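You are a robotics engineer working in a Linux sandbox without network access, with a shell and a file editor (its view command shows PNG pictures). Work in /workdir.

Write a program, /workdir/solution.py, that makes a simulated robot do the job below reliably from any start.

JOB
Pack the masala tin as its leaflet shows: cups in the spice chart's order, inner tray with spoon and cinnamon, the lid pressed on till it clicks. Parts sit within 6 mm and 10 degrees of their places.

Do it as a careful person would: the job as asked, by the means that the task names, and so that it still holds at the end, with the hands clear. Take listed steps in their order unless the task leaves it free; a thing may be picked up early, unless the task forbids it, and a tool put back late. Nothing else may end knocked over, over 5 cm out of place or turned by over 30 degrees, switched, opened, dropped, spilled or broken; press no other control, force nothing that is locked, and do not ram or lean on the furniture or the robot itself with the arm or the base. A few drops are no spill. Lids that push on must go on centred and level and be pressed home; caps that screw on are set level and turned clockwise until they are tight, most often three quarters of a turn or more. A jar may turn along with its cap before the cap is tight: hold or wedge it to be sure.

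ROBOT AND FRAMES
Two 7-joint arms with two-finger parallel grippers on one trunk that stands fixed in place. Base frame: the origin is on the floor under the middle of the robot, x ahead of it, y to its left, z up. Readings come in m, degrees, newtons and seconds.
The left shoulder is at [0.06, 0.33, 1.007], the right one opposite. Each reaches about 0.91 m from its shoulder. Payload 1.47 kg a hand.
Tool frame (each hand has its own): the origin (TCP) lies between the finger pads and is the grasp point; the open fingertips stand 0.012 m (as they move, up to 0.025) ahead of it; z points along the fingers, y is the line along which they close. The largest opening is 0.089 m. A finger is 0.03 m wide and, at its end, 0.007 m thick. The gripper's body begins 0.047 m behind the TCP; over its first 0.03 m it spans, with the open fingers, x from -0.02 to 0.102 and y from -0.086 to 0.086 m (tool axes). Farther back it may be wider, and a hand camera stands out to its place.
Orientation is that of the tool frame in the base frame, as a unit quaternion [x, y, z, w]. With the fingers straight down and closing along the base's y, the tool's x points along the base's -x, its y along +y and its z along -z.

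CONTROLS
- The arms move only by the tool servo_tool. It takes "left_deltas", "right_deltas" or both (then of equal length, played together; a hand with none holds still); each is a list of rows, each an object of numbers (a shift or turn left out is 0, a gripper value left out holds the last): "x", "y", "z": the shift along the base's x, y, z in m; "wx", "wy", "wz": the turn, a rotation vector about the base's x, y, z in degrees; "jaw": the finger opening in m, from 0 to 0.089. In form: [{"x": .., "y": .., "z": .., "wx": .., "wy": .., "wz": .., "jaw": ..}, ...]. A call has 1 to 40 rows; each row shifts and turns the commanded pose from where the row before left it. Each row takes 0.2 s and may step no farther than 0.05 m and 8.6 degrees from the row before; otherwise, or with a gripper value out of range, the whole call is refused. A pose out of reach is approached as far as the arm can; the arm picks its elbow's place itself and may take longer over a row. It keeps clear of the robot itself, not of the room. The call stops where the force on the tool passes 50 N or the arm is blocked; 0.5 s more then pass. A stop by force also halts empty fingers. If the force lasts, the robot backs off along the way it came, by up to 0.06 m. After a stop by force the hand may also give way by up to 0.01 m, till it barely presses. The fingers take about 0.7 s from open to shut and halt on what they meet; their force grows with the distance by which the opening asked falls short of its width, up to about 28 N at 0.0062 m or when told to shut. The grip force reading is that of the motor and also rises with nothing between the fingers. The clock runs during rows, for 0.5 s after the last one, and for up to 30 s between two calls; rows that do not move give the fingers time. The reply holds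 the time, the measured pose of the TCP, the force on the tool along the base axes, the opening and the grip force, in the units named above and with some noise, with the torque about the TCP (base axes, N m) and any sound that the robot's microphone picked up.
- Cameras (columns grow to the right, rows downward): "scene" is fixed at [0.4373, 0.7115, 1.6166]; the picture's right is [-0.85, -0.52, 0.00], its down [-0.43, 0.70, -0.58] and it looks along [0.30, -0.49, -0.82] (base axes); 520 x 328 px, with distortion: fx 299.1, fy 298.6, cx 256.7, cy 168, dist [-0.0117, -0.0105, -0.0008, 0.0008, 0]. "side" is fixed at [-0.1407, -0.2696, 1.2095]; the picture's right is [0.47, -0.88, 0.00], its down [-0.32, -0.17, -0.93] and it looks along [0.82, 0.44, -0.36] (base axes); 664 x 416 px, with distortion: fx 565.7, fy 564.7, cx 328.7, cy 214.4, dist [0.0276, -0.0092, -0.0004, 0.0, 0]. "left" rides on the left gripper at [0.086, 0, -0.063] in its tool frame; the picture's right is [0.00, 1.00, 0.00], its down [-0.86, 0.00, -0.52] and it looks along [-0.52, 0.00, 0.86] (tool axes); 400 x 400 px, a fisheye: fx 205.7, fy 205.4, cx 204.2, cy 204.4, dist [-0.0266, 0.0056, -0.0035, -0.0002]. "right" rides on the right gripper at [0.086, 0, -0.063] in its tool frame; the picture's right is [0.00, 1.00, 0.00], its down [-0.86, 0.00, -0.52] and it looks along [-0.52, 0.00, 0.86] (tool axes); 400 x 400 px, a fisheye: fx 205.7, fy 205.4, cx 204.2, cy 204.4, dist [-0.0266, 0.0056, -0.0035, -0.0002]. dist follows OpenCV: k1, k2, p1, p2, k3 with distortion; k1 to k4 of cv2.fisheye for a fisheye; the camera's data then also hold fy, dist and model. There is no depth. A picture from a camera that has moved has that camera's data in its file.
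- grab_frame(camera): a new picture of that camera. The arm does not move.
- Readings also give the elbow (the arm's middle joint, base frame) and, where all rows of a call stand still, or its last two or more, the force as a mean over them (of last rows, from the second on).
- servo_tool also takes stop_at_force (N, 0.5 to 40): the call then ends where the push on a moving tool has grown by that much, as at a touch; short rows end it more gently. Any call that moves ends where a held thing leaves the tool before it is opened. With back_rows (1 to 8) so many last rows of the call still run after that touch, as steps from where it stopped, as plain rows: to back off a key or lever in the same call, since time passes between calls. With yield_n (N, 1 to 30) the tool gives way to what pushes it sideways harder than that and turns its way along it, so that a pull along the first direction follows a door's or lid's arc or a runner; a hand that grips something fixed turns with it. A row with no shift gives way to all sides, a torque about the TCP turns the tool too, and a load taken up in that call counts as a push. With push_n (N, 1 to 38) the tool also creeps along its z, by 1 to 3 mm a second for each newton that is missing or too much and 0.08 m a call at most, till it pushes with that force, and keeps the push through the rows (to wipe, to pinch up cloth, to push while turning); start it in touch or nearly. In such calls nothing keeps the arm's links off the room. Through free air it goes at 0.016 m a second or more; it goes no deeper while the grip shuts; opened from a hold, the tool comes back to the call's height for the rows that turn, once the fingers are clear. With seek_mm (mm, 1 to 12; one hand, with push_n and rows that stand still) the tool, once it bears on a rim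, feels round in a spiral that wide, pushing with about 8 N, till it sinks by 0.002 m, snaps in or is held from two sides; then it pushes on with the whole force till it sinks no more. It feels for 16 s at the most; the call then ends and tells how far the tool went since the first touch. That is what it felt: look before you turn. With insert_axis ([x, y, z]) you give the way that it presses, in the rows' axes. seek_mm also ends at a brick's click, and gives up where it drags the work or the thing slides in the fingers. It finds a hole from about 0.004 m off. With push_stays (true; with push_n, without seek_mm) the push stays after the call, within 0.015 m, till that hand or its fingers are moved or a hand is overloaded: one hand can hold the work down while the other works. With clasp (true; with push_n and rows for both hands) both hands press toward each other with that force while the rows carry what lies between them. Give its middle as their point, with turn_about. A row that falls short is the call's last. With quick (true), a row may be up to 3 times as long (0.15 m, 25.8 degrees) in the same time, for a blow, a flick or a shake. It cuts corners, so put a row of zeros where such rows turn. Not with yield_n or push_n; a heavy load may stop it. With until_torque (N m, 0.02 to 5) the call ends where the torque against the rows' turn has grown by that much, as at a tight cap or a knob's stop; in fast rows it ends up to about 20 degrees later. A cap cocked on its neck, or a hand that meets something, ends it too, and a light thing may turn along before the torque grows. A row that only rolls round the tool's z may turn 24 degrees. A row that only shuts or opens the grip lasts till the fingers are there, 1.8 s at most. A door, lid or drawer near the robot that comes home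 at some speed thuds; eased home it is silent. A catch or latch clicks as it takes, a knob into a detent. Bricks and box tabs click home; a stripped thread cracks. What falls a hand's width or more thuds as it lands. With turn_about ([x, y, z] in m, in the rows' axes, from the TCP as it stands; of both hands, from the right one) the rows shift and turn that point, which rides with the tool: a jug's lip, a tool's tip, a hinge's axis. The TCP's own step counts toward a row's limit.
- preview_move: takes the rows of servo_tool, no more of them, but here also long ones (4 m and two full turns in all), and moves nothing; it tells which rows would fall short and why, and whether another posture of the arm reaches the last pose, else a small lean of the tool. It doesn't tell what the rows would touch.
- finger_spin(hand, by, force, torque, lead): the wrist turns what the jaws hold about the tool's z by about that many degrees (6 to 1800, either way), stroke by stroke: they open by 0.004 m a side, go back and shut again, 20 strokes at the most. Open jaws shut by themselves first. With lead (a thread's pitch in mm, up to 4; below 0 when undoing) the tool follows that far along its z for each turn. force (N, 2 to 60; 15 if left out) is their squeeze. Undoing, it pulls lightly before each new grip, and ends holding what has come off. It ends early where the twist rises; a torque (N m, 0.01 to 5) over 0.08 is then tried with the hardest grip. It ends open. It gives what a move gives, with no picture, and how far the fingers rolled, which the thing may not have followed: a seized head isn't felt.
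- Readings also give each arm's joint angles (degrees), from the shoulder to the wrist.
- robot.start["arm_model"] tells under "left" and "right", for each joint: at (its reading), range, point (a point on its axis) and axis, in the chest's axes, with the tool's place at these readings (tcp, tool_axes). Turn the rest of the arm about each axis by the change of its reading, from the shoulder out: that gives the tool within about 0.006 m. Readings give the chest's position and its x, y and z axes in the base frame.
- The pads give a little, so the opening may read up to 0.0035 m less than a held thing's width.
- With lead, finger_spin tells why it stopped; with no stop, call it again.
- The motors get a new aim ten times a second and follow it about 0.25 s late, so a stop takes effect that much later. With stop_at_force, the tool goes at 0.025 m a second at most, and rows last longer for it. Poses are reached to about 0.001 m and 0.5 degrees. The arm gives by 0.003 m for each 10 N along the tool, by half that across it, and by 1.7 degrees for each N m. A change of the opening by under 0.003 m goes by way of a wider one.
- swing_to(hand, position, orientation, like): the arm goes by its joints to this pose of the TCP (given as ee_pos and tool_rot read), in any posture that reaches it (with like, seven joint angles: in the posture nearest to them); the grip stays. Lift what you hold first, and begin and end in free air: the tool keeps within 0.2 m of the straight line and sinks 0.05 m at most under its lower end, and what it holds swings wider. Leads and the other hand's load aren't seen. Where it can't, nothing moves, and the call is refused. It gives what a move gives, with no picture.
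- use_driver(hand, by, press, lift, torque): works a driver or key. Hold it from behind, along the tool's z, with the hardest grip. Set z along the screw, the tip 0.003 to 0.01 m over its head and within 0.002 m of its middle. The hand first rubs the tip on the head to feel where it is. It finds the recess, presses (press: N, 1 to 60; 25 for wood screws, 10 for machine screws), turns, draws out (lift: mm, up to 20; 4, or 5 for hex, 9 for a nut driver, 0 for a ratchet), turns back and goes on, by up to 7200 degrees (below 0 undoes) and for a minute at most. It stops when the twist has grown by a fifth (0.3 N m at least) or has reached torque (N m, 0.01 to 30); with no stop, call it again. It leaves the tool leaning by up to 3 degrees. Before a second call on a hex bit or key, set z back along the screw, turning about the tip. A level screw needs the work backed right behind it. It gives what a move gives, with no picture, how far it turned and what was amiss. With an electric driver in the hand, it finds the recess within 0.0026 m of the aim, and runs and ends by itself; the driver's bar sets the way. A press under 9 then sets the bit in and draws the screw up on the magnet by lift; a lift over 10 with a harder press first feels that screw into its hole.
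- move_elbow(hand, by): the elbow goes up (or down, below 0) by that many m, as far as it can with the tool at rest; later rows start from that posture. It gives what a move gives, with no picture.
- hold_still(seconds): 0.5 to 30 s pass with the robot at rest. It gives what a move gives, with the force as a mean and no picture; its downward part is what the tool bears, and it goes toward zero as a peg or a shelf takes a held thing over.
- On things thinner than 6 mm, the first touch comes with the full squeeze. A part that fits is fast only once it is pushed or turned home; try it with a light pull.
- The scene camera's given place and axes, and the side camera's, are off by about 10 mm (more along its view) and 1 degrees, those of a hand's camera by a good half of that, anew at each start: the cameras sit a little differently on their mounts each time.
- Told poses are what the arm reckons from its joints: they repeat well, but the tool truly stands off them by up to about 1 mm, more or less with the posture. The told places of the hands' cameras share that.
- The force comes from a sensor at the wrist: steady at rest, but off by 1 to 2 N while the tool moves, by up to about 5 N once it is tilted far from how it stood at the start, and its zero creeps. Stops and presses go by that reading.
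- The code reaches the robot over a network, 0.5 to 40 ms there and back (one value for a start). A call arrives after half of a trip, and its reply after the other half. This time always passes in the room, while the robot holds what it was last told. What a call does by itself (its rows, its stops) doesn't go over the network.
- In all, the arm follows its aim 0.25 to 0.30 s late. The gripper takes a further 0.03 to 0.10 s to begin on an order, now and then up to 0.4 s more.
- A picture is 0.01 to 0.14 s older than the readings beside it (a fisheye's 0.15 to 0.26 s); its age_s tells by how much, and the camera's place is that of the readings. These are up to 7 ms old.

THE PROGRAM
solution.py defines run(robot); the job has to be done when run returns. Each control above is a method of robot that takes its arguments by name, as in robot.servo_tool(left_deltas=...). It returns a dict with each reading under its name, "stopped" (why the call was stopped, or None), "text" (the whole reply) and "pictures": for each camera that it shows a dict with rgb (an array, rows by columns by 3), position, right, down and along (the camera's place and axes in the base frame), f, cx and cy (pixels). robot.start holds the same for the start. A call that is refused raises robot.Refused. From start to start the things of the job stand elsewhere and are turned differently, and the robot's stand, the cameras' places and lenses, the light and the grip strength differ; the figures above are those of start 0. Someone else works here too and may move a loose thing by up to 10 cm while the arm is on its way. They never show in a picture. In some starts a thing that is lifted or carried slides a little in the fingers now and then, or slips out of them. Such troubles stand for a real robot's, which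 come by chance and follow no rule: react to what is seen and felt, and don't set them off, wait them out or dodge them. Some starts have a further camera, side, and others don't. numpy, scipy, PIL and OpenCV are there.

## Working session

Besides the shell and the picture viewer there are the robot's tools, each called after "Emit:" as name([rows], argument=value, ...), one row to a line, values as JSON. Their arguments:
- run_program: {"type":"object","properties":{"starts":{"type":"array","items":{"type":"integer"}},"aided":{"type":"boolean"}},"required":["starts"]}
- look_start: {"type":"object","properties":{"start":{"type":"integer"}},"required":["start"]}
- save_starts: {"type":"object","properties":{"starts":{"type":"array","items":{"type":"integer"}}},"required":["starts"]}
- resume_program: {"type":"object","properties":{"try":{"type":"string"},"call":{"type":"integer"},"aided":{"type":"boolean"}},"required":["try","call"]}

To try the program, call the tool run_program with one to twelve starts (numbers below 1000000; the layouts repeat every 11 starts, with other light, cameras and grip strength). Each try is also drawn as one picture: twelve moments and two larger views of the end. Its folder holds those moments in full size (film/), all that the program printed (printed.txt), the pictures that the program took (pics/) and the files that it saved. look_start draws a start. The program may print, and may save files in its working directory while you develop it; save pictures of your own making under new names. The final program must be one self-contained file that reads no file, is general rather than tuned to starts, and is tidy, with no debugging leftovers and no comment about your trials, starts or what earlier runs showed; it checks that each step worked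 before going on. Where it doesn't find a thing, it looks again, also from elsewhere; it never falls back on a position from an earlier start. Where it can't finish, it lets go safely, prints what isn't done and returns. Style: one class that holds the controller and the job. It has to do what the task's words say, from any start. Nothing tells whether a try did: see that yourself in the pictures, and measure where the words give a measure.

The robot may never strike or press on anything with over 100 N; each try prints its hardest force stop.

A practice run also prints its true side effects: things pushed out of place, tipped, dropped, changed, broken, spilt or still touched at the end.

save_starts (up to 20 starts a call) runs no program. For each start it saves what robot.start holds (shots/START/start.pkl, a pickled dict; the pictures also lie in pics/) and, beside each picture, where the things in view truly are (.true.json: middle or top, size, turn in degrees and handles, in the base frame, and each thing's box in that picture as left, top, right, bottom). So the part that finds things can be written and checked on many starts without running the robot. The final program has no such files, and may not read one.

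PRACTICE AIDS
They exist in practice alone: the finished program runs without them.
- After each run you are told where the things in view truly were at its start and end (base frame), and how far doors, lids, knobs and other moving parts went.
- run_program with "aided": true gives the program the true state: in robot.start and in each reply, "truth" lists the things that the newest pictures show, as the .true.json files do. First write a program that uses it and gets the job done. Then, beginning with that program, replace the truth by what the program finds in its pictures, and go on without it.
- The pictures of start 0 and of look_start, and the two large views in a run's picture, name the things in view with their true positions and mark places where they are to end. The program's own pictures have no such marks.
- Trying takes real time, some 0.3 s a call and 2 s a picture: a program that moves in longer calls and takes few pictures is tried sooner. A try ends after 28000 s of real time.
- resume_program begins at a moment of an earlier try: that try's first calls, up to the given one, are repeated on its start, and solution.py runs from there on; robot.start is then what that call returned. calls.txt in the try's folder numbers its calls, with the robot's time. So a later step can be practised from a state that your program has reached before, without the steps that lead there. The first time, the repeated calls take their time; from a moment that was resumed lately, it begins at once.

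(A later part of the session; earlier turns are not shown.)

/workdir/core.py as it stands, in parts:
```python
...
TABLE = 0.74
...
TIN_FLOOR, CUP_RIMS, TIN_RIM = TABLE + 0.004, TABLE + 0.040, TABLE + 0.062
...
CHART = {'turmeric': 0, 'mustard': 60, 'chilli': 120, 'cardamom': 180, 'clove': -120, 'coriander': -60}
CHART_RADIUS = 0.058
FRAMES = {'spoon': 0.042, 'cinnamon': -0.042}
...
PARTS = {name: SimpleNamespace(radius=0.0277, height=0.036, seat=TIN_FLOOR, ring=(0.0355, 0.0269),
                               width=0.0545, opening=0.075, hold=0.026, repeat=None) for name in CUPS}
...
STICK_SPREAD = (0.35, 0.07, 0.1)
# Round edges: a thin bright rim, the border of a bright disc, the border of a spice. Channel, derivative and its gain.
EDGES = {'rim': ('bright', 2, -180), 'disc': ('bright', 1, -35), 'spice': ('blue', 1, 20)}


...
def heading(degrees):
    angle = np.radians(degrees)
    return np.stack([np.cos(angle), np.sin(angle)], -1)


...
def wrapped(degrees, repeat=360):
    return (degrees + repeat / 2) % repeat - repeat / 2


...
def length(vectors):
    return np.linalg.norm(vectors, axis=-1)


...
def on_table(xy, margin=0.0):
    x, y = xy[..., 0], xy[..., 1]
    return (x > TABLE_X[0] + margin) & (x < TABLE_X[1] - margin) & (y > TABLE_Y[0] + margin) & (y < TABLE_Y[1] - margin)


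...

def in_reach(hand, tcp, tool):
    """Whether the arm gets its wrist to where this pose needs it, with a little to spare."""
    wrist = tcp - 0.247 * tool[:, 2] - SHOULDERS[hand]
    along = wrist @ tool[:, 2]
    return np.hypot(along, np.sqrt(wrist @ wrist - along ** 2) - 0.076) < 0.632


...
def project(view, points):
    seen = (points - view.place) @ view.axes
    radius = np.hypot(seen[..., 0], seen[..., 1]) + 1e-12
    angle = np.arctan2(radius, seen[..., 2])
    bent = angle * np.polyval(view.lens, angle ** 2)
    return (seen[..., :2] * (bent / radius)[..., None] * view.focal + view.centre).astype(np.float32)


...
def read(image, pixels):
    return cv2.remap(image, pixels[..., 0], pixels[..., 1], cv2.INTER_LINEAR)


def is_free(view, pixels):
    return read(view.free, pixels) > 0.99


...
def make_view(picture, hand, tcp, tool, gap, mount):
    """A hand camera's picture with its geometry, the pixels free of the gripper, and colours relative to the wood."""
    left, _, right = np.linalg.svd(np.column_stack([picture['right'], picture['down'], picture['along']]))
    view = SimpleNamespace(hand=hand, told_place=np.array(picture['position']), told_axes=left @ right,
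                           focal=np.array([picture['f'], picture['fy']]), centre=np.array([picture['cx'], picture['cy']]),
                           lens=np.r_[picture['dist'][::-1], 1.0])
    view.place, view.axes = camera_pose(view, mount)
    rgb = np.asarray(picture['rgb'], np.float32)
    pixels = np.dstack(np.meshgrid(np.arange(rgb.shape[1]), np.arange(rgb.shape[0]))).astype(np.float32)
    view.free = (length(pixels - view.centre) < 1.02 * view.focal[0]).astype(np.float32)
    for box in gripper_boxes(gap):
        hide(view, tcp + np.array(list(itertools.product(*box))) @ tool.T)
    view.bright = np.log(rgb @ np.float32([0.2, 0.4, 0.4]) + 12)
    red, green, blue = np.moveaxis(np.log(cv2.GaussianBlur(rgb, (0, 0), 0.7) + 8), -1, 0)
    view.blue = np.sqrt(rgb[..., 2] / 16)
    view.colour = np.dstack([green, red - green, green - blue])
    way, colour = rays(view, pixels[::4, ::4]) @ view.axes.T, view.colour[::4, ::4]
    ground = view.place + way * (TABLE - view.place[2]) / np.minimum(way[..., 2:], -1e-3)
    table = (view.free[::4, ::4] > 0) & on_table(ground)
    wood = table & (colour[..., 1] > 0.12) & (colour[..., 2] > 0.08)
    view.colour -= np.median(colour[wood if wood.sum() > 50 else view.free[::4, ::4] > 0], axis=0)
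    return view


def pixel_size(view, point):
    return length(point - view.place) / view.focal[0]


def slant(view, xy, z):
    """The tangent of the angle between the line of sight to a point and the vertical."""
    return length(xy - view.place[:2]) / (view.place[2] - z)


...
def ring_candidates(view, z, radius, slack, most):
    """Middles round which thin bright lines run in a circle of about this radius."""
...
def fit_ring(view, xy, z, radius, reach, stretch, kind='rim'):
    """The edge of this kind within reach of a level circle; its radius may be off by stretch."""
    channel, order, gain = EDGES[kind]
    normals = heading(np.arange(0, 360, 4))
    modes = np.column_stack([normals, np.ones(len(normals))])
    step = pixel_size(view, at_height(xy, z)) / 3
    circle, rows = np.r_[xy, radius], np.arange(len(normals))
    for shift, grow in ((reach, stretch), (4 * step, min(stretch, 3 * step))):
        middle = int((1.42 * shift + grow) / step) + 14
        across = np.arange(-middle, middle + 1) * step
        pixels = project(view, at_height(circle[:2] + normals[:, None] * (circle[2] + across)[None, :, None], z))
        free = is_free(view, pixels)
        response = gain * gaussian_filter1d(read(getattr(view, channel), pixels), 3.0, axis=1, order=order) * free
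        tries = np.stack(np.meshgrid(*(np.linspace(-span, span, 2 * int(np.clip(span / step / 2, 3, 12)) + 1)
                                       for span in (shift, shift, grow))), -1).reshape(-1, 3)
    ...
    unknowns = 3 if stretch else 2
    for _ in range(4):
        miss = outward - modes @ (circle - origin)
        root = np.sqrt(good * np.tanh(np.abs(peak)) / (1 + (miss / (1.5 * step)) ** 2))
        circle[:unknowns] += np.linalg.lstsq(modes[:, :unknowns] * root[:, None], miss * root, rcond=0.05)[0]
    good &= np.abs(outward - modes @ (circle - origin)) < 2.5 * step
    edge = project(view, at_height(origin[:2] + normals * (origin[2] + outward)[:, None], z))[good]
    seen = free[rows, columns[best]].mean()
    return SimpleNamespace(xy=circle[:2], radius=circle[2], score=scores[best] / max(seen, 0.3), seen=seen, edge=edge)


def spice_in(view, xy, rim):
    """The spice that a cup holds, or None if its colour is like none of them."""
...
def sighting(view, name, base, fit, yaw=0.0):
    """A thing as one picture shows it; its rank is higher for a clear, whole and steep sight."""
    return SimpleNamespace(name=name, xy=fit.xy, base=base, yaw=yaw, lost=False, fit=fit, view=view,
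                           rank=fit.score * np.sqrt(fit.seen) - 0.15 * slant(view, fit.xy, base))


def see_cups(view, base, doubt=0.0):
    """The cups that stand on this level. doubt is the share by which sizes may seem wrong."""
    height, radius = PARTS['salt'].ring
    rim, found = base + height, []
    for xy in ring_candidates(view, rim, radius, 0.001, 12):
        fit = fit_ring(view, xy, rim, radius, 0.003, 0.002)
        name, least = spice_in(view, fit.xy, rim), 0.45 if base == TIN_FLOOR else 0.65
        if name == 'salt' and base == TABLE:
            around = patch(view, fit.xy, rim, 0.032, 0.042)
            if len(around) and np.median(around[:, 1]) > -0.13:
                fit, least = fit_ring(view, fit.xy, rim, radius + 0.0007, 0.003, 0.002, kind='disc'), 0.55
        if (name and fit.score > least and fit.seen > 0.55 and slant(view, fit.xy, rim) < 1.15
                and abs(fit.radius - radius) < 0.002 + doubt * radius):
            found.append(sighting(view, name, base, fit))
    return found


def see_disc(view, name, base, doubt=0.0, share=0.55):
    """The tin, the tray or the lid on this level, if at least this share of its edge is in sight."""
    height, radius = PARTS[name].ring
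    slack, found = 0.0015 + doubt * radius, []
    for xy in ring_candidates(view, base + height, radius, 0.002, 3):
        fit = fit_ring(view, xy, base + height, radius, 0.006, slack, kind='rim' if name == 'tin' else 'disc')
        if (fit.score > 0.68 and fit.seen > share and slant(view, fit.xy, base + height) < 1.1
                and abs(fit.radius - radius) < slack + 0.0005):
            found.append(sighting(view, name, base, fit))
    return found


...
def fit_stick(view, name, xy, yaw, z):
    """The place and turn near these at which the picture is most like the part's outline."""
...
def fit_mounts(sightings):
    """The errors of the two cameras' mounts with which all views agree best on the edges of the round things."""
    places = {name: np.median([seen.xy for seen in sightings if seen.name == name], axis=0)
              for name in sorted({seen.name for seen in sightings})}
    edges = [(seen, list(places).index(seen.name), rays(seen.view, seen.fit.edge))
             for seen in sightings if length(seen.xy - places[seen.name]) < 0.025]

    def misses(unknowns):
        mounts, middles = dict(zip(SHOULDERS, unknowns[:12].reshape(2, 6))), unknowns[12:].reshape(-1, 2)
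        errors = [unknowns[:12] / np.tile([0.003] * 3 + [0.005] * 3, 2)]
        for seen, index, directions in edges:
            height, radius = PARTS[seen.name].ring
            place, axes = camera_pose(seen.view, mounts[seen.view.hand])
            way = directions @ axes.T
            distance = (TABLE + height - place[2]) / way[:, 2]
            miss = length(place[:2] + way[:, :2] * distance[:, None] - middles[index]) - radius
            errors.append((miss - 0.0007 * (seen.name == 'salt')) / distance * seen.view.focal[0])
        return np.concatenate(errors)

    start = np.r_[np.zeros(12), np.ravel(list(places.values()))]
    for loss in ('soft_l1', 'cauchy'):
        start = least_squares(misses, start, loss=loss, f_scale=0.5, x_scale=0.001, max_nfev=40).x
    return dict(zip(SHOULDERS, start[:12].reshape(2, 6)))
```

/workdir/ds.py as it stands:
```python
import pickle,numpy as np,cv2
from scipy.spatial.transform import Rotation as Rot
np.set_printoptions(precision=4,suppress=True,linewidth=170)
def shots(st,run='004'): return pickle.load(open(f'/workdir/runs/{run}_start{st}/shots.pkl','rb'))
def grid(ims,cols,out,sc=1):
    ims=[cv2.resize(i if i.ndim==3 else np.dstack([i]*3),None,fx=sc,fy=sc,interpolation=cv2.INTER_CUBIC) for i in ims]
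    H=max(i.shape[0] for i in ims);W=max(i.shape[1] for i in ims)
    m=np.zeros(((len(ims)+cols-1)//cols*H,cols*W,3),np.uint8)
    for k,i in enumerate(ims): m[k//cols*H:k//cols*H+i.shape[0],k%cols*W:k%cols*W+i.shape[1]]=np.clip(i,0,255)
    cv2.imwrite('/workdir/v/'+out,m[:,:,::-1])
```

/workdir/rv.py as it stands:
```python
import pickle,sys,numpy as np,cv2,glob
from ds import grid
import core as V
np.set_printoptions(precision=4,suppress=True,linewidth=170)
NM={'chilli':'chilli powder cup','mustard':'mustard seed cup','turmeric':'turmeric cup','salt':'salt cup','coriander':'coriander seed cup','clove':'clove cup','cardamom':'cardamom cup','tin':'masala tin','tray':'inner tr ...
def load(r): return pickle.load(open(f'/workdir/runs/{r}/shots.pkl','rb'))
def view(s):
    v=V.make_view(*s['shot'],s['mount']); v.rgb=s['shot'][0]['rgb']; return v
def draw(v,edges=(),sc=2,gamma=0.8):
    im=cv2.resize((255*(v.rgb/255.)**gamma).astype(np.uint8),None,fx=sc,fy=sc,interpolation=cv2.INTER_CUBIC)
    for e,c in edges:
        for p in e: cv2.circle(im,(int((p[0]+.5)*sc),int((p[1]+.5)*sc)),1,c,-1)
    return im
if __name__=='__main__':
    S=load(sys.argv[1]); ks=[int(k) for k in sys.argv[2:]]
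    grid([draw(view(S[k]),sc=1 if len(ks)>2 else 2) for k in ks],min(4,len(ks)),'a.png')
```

View /workdir/v/a.png

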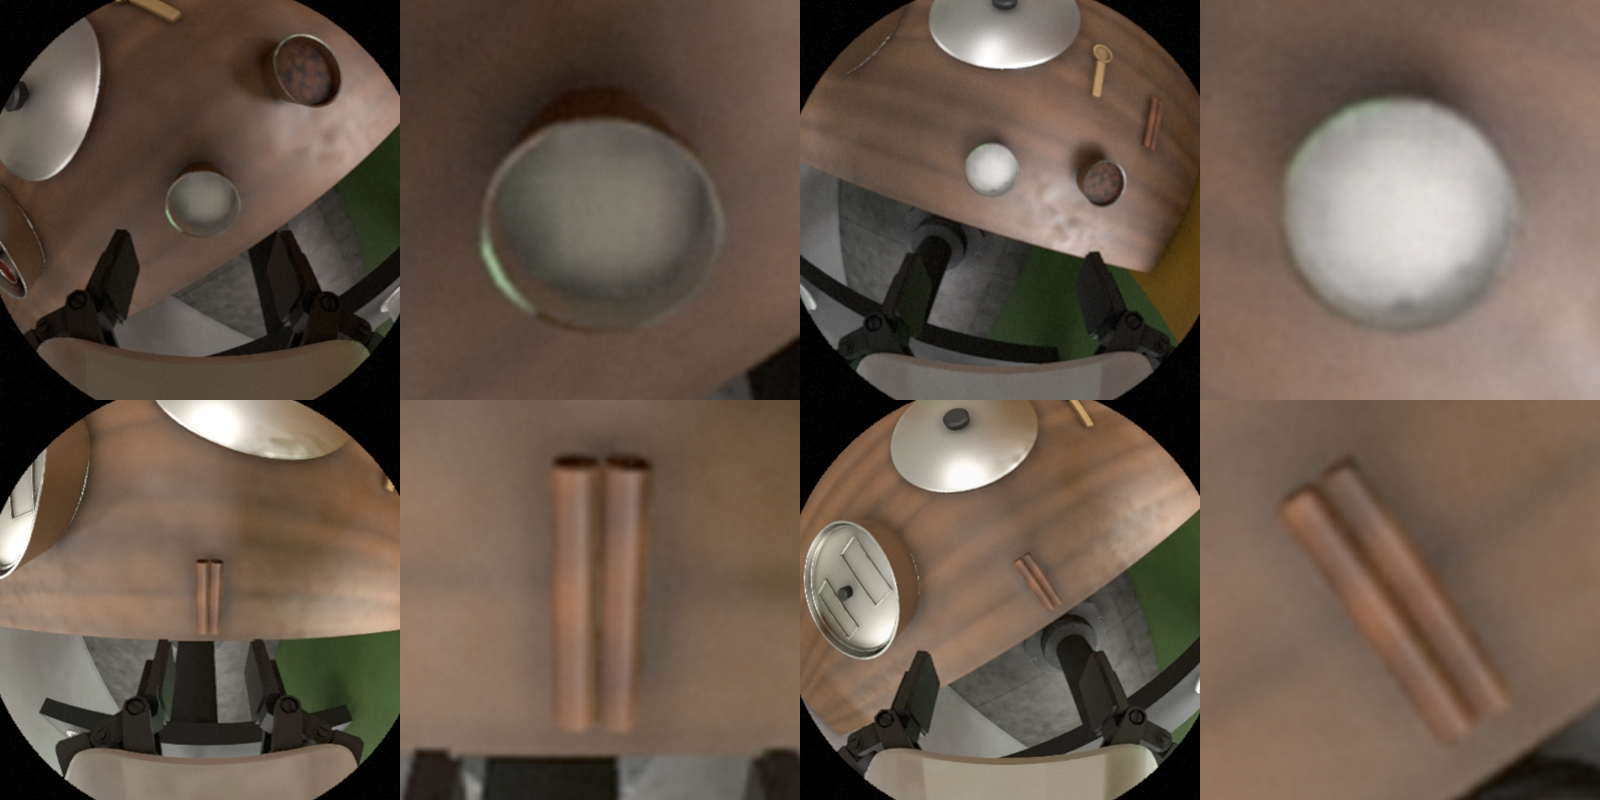

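```bash
cd /workdir && cat > e4.py <<'E'
from rv import *
from core import *
import core
np.set_printoptions(precision=2,suppress=True)
import sys
rng=np.random.default_rng(0)
core.EDGES['steel']=('grey',1,-35)
out={'c':[], 'cf':[], 's':[], 'sp':[], 'spf':[]}
for r in sys.argv[1:]:
    S=load(r)
    for k,s in enumerate(S):
        if s['held'] or k>62: continue
        if k<9: s=dict(s,mount=next(q['mount'] for q in S[9:]+[dict(mount=None,shot=[0,s['shot'][1]])] if q['shot'][1]==s['shot'][1]))
        if s['mount'] is None: continue
        v=view(s); T=s['T']
        def vis(n,z):
            if n not in T: return False
            c=np.array(T[n]['centre']); p=project(v,c[None,None])
            return slant(v,c[:2],z)<1.1 and is_free(v,p)[0,0] and c[2]<0.7595
        for n,key in(('cinnamon','c'),('spoon','sp')):
          if vis(n,0.748):
            c=np.array(T[n]['centre'][:2]); f=fit_stick(v,n,c+rng.uniform(-.002,.002,2),T[n]['yaw']+90,0.748)
            if f.seen>0.75: out[key].append([int(r[-1]),k,f.score,f.misfit,*(f.xy-c)*1e3,wrapped(f.yaw-T[n]['yaw']-90,180),'pick' in s['where']])
            for _ in range(2):
                x=c+0.07*heading(rng.uniform(0,360))
                if on_table(x,0.03) and all(length(x-t['centre'][:2])>PARTS[m].radius+0.035 for m,t in T.items() if m!=n):
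                    f=fit_stick(v,n,x,T[n]['yaw']+90,0.748)
                    if f.seen>0.75 and length(f.xy-x)<0.008: out[key+'f'].append([f.score,f.misfit])
        if vis('salt',0.776):
            c=np.array(T['salt']['centre'][:2]); row=[int(r[-1]),k]
            for kind,R,mix in(('rim',.0269,0),('disc',.0276,0),('steel',.0276,(0.5,-2,-1)),('steel',.0276,(0.7,-1.5,0)),('steel',.0276,(0,-2.5,-1.5))):
                if mix: v.grey=(0*v.bright+v.colour@np.float32(mix))
                f=fit_ring(v,c+rng.uniform(-.002,.002,2),TABLE+.0355,R,0.003,0.002,kind); row+=[f.score,length(f.xy-c)*1e3,f.radius*1e3]
            if f.seen>0.6: out['s'].append(row)
for k,a in out.items():
    a=np.array(a,float); print(k,len(a)); print(np.percentile(a,[0,5,50,95,100],axis=0))
a=np.array(out['c']); print(a[np.argsort(a[:,2])[:8]])
E
OMP_NUM_THREADS=1 python3 e4.py 008_start2 009_start0 009_start1 009_start3 009_start4 009_start6 009_start7
```

```text
c 49
[[ 0.    3.    0.66  0.1  -2.03 -1.31 -1.72  0.  ]
 [ 0.    5.    0.69  0.27 -0.81 -1.23 -0.76  0.  ]
 [ 3.   21.    0.85  0.87  0.52  0.17  0.07  0.  ]
 [ 7.   57.6   0.93  1.74  2.21  4.09  1.24  1.  ]
 [ 7.   62.    0.93  2.26  3.07  6.28  2.29  1.  ]]
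cf 15
[[0.01 1.  ]
 [0.01 1.02]
 [0.15 1.31]
 [0.31 2.37]
 [0.35 2.42]]
s 48
[[ 0.    3.    0.47  0.07 24.97  0.52  0.24 23.71  0.61  0.16 24.4   0.57  0.33 24.63  0.63  0.2  25.91]
 [ 0.    3.    0.51  0.21 25.67  0.56  0.36 24.39  0.72  0.34 25.55  0.63  0.4  25.89  0.69  0.27 27.08]
 [ 3.    7.    0.74  0.92 26.14  0.79  1.37 27.74  0.87  1.3  28.06  0.84  1.25 28.09  0.85  1.13 28.16]
 [ 7.   22.    0.86  2.76 27.5   0.93  3.56 28.39  0.98  3.31 28.5   0.96  2.85 28.71  0.97  2.61 28.66]
 [ 7.   23.    0.89  3.73 27.73  0.96  4.36 28.64  0.99  4.28 29.11  0.98  3.79 28.94  0.99  2.96 29.35]]
sp 61
[[ 0.    3.    0.4   0.1  -1.93 -2.56 -5.24  0.  ]
 [ 0.    3.    0.62  0.19 -1.17 -1.39 -4.56  0.  ]
 [ 3.   22.    0.84  0.48  0.61 -0.34 -0.32  0.  ]
 [ 7.   57.    0.89  0.91  1.98  3.28  1.88  1.  ]
 [ 7.   62.    0.91  1.75 15.12  7.34 48.25  1.  ]]
spf 13
[[-0.01  1.78]
 [-0.01  1.79]
 [ 0.1   1.97]
 [ 0.21  2.17]
 [ 0.21  2.22]]
[[ 2.   21.    0.66  0.66  1.44  3.57 -0.23  1.  ]
 [ 2.    8.    0.67  0.64 -0.85  6.28  0.3   0.  ]
 [ 2.   58.    0.69  0.58  0.96  4.16 -0.07  0.  ]
 [ 1.   44.    0.7   1.37  2.39  0.54 -0.5   1.  ]
 [ 2.   33.    0.7   0.46  0.16  1.29 -0.23  1.  ]
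 [ 6.    7.    0.73  0.37  0.6   2.67  0.22  0.  ]
 [ 3.    7.    0.73  0.33  0.17  3.22  0.1   0.  ]
 [ 2.   57.    0.74  0.79  1.38  1.54  0.95  0.  ]]
```

```bash
cd /workdir && cp core.py core_v1.py && cp job.py job_v1.py && python3 - <<'E'
s=open('core.py').read()
def rep(a,b,n=1):
    global s
    assert s.count(a)==n,(a,s.count(a))
    s=s.replace(a,b)
rep("""# Round edges: a thin bright rim, the border of a bright disc, the border of a spice. Channel, derivative and its gain.
EDGES = {'rim': ('bright', 2, -180), 'disc': ('bright', 1, -35), 'spice': ('blue', 1, 20)}
""","""# Kinds of round edges: the channel and the derivative that show it, their gain, and how far outside the ring it lies.
EDGES = {'rim': ('bright', 2, -180, 0.0), 'groove': ('bright', 2, 180, 0.0), 'disc': ('bright', 1, -35, 0.0),
         'salt': ('grey', 1, -35, 0.0012), 'spice': ('blue', 1, 20, -0.0011)}
""")
rep("CHART_RADIUS = 0.058","CHART_RADIUS = 0.0575")
rep("    channel, order, gain = EDGES[kind]\n","    channel, order, gain, outset = EDGES[kind]\n")
rep("circle, rows = np.r_[xy, radius], np.arange(len(normals))","circle, rows = np.r_[xy, radius + outset], np.arange(len(normals))")
rep("    return SimpleNamespace(xy=circle[:2], radius=circle[2], score=scores[best] / max(seen, 0.3), seen=seen, edge=edge)",
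    "    return SimpleNamespace(xy=circle[:2], radius=circle[2] - outset, score=scores[best] / max(seen, 0.3),\n                           seen=seen, edge=edge)")
rep("    view.colour -= np.median(colour[wood if wood.sum() > 50 else view.free[::4, ::4] > 0], axis=0)\n",
    "    view.colour -= np.median(colour[wood if wood.sum() > 50 else view.free[::4, ::4] > 0], axis=0)\n    view.grey = view.colour @ np.float32([0.2, -2.3, -1.3])\n")
rep('''def in_reach(hand, tcp, tool):
    """Whether the arm gets its wrist to where this pose needs it, with a little to spare."""''','''def in_reach(hand, tcp, tool, spare=0.0):
    """Whether the arm gets its wrist to where this pose needs it, with so much to spare."""''')
rep("- 0.076) < 0.632","- 0.076) < 0.634 - spare")
a=s.index("def see_cups("); b=s.index("def see_disc(")
s=s[:a]+'''def fit_cup(view, name, xy, base, reach):
    """A cup's top. Among steel a spice's own border is clearer than the rim, and on the wood the salt's may be."""
    height, radius = PARTS[name].ring
    fit = fit_ring(view, xy, base + height, radius, reach, 0.002, 'rim' if name == 'salt' or base == TABLE else 'spice')
    if name == 'salt' and base == TABLE and fit.score < 0.65:
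        fit = fit_ring(view, xy, base + height, radius, reach, 0.002, 'salt')
    return fit


def see_cups(view, base, doubt=0.0, expected=()):
    """The cups on this level, sought also where they are expected. doubt is the share by which sizes may seem wrong."""
    height, radius = PARTS['salt'].ring
    rim, found = base + height, []
    places = [(xy, 0.003) for xy in ring_candidates(view, rim, radius, 0.001, 12)]
    for xy, reach in places + [(thing.xy, 0.006) for thing in expected]:
        name = spice_in(view, xy, rim)
        if name and slant(view, xy, rim) < 1.15:
            fit = fit_cup(view, name, xy, base, reach)
            if (fit.score > (0.45 if (name, base) == ('salt', TIN_FLOOR) else 0.65) and fit.seen > 0.55
                    and abs(fit.radius - radius) < 0.002 + doubt * radius):
                found.append(sighting(view, name, base, fit))
    return found


'''+s[b:]
rep("for seen in sightings if length(seen.xy - places[seen.name]) < 0.025]","for seen in sightings if length(seen.xy - places[seen.name]) < 0.025]")
rep("""            errors.append((miss - 0.0007 * (seen.name == 'salt')) / distance * seen.view.focal[0])""","""            errors.append(miss / distance * seen.view.focal[0])""")
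rep('''    """The errors of the two cameras' mounts with which all views agree best on the edges of the round things."""
''','''    """The errors of the two cameras' mounts with which all views agree best on the edges of the round things."""
    sightings = [seen for seen in sightings if seen.name != 'salt']
''')
open('core.py','w').write(s)
E
cat > e5.py <<'E'
from rv import *
from core import *
np.set_printoptions(precision=2,suppress=True)
import sys
rng=np.random.default_rng(0); out=[]
for r in sys.argv[1:]:
    S=load(r)
    for k,s in enumerate(S):
        if s['held'] or k>62: continue
        if k<9: s=dict(s,mount=next(q['mount'] for q in S[9:]+[dict(mount=None,shot=[0,s['shot'][1]])] if q['shot'][1]==s['shot'][1]))
        if s['mount'] is None or 'spoon' not in s['T']: continue
        v=view(s); t=s['T']['spoon']; c=np.array(t['centre']); base=TABLE if c[2]<0.77 else PARTS['spoon'].seat
        if slant(v,c[:2],c[2])>1.1: continue
        f=fit_stick(v,'spoon',c[:2],t['yaw']+90,base+0.008)
        if f.seen<0.75 or f.score<0.6: continue
        bowl=f.xy+0.025*heading(f.yaw); row=[int(r[-1]),k,t['tilt'],base,slant(v,bowl,c[2]),pixel_size(v,c)*1e3,f.score]
        for kind,R,z in(('groove',.009,.008),('rim',.0118,.0105)):
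            g=fit_ring(v,bowl,base+z,R,0.002,0.0005,kind); row+=[g.score,g.radius*1e3]
        out.append(row)
a=np.array(out); print(np.percentile(a[a[:,2]<10],[0,5,25,50,95],axis=0)); print(a[a[:,2]>=10]); print(a[np.argsort(a[:,7])[:8]])
E
OMP_NUM_THREADS=1 python3 e5.py 008_start2 009_start0 009_start1 009_start3 009_start4 009_start6 009_start7
```

```text
[[ 0.    3.    0.    0.74  0.09  0.8   0.62  0.3   8.1   0.72 11.7 ]
 [ 0.    3.    0.    0.74  0.18  0.86  0.64  0.45  8.45  0.8  11.81]
 [ 2.    6.    0.    0.74  0.32  0.94  0.79  0.6   9.05  0.92 11.96]
 [ 3.   22.    0.    0.74  0.46  1.26  0.85  0.8   9.62  0.97 12.07]
 [ 7.   57.    0.    0.74  1.    1.95  0.91  0.94 11.07  1.   12.26]]
[]
[[ 0.    3.    0.    0.74  1.    1.9   0.64  0.3  10.57  0.83 11.78]
 [ 2.   51.    0.    0.74  0.94  1.88  0.62  0.36 10.54  0.8  11.88]
 [ 7.    3.    0.    0.74  0.94  1.96  0.62  0.38 11.24  0.93 12.08]
 [ 7.    7.    0.    0.74  0.53  1.63  0.83  0.45  8.45  0.9  11.81]
 [ 7.    8.    0.    0.74  0.76  1.48  0.78  0.45  8.52  0.89 11.96]
 [ 3.    7.    0.    0.74  0.59  1.57  0.8   0.46  8.48  0.91 11.9 ]
 [ 4.    3.    0.    0.74  0.95  1.95  0.64  0.47 11.46  0.92 12.02]
 [ 2.    7.    0.    0.74  0.52  1.56  0.84  0.48  8.84  0.91 11.87]]
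```

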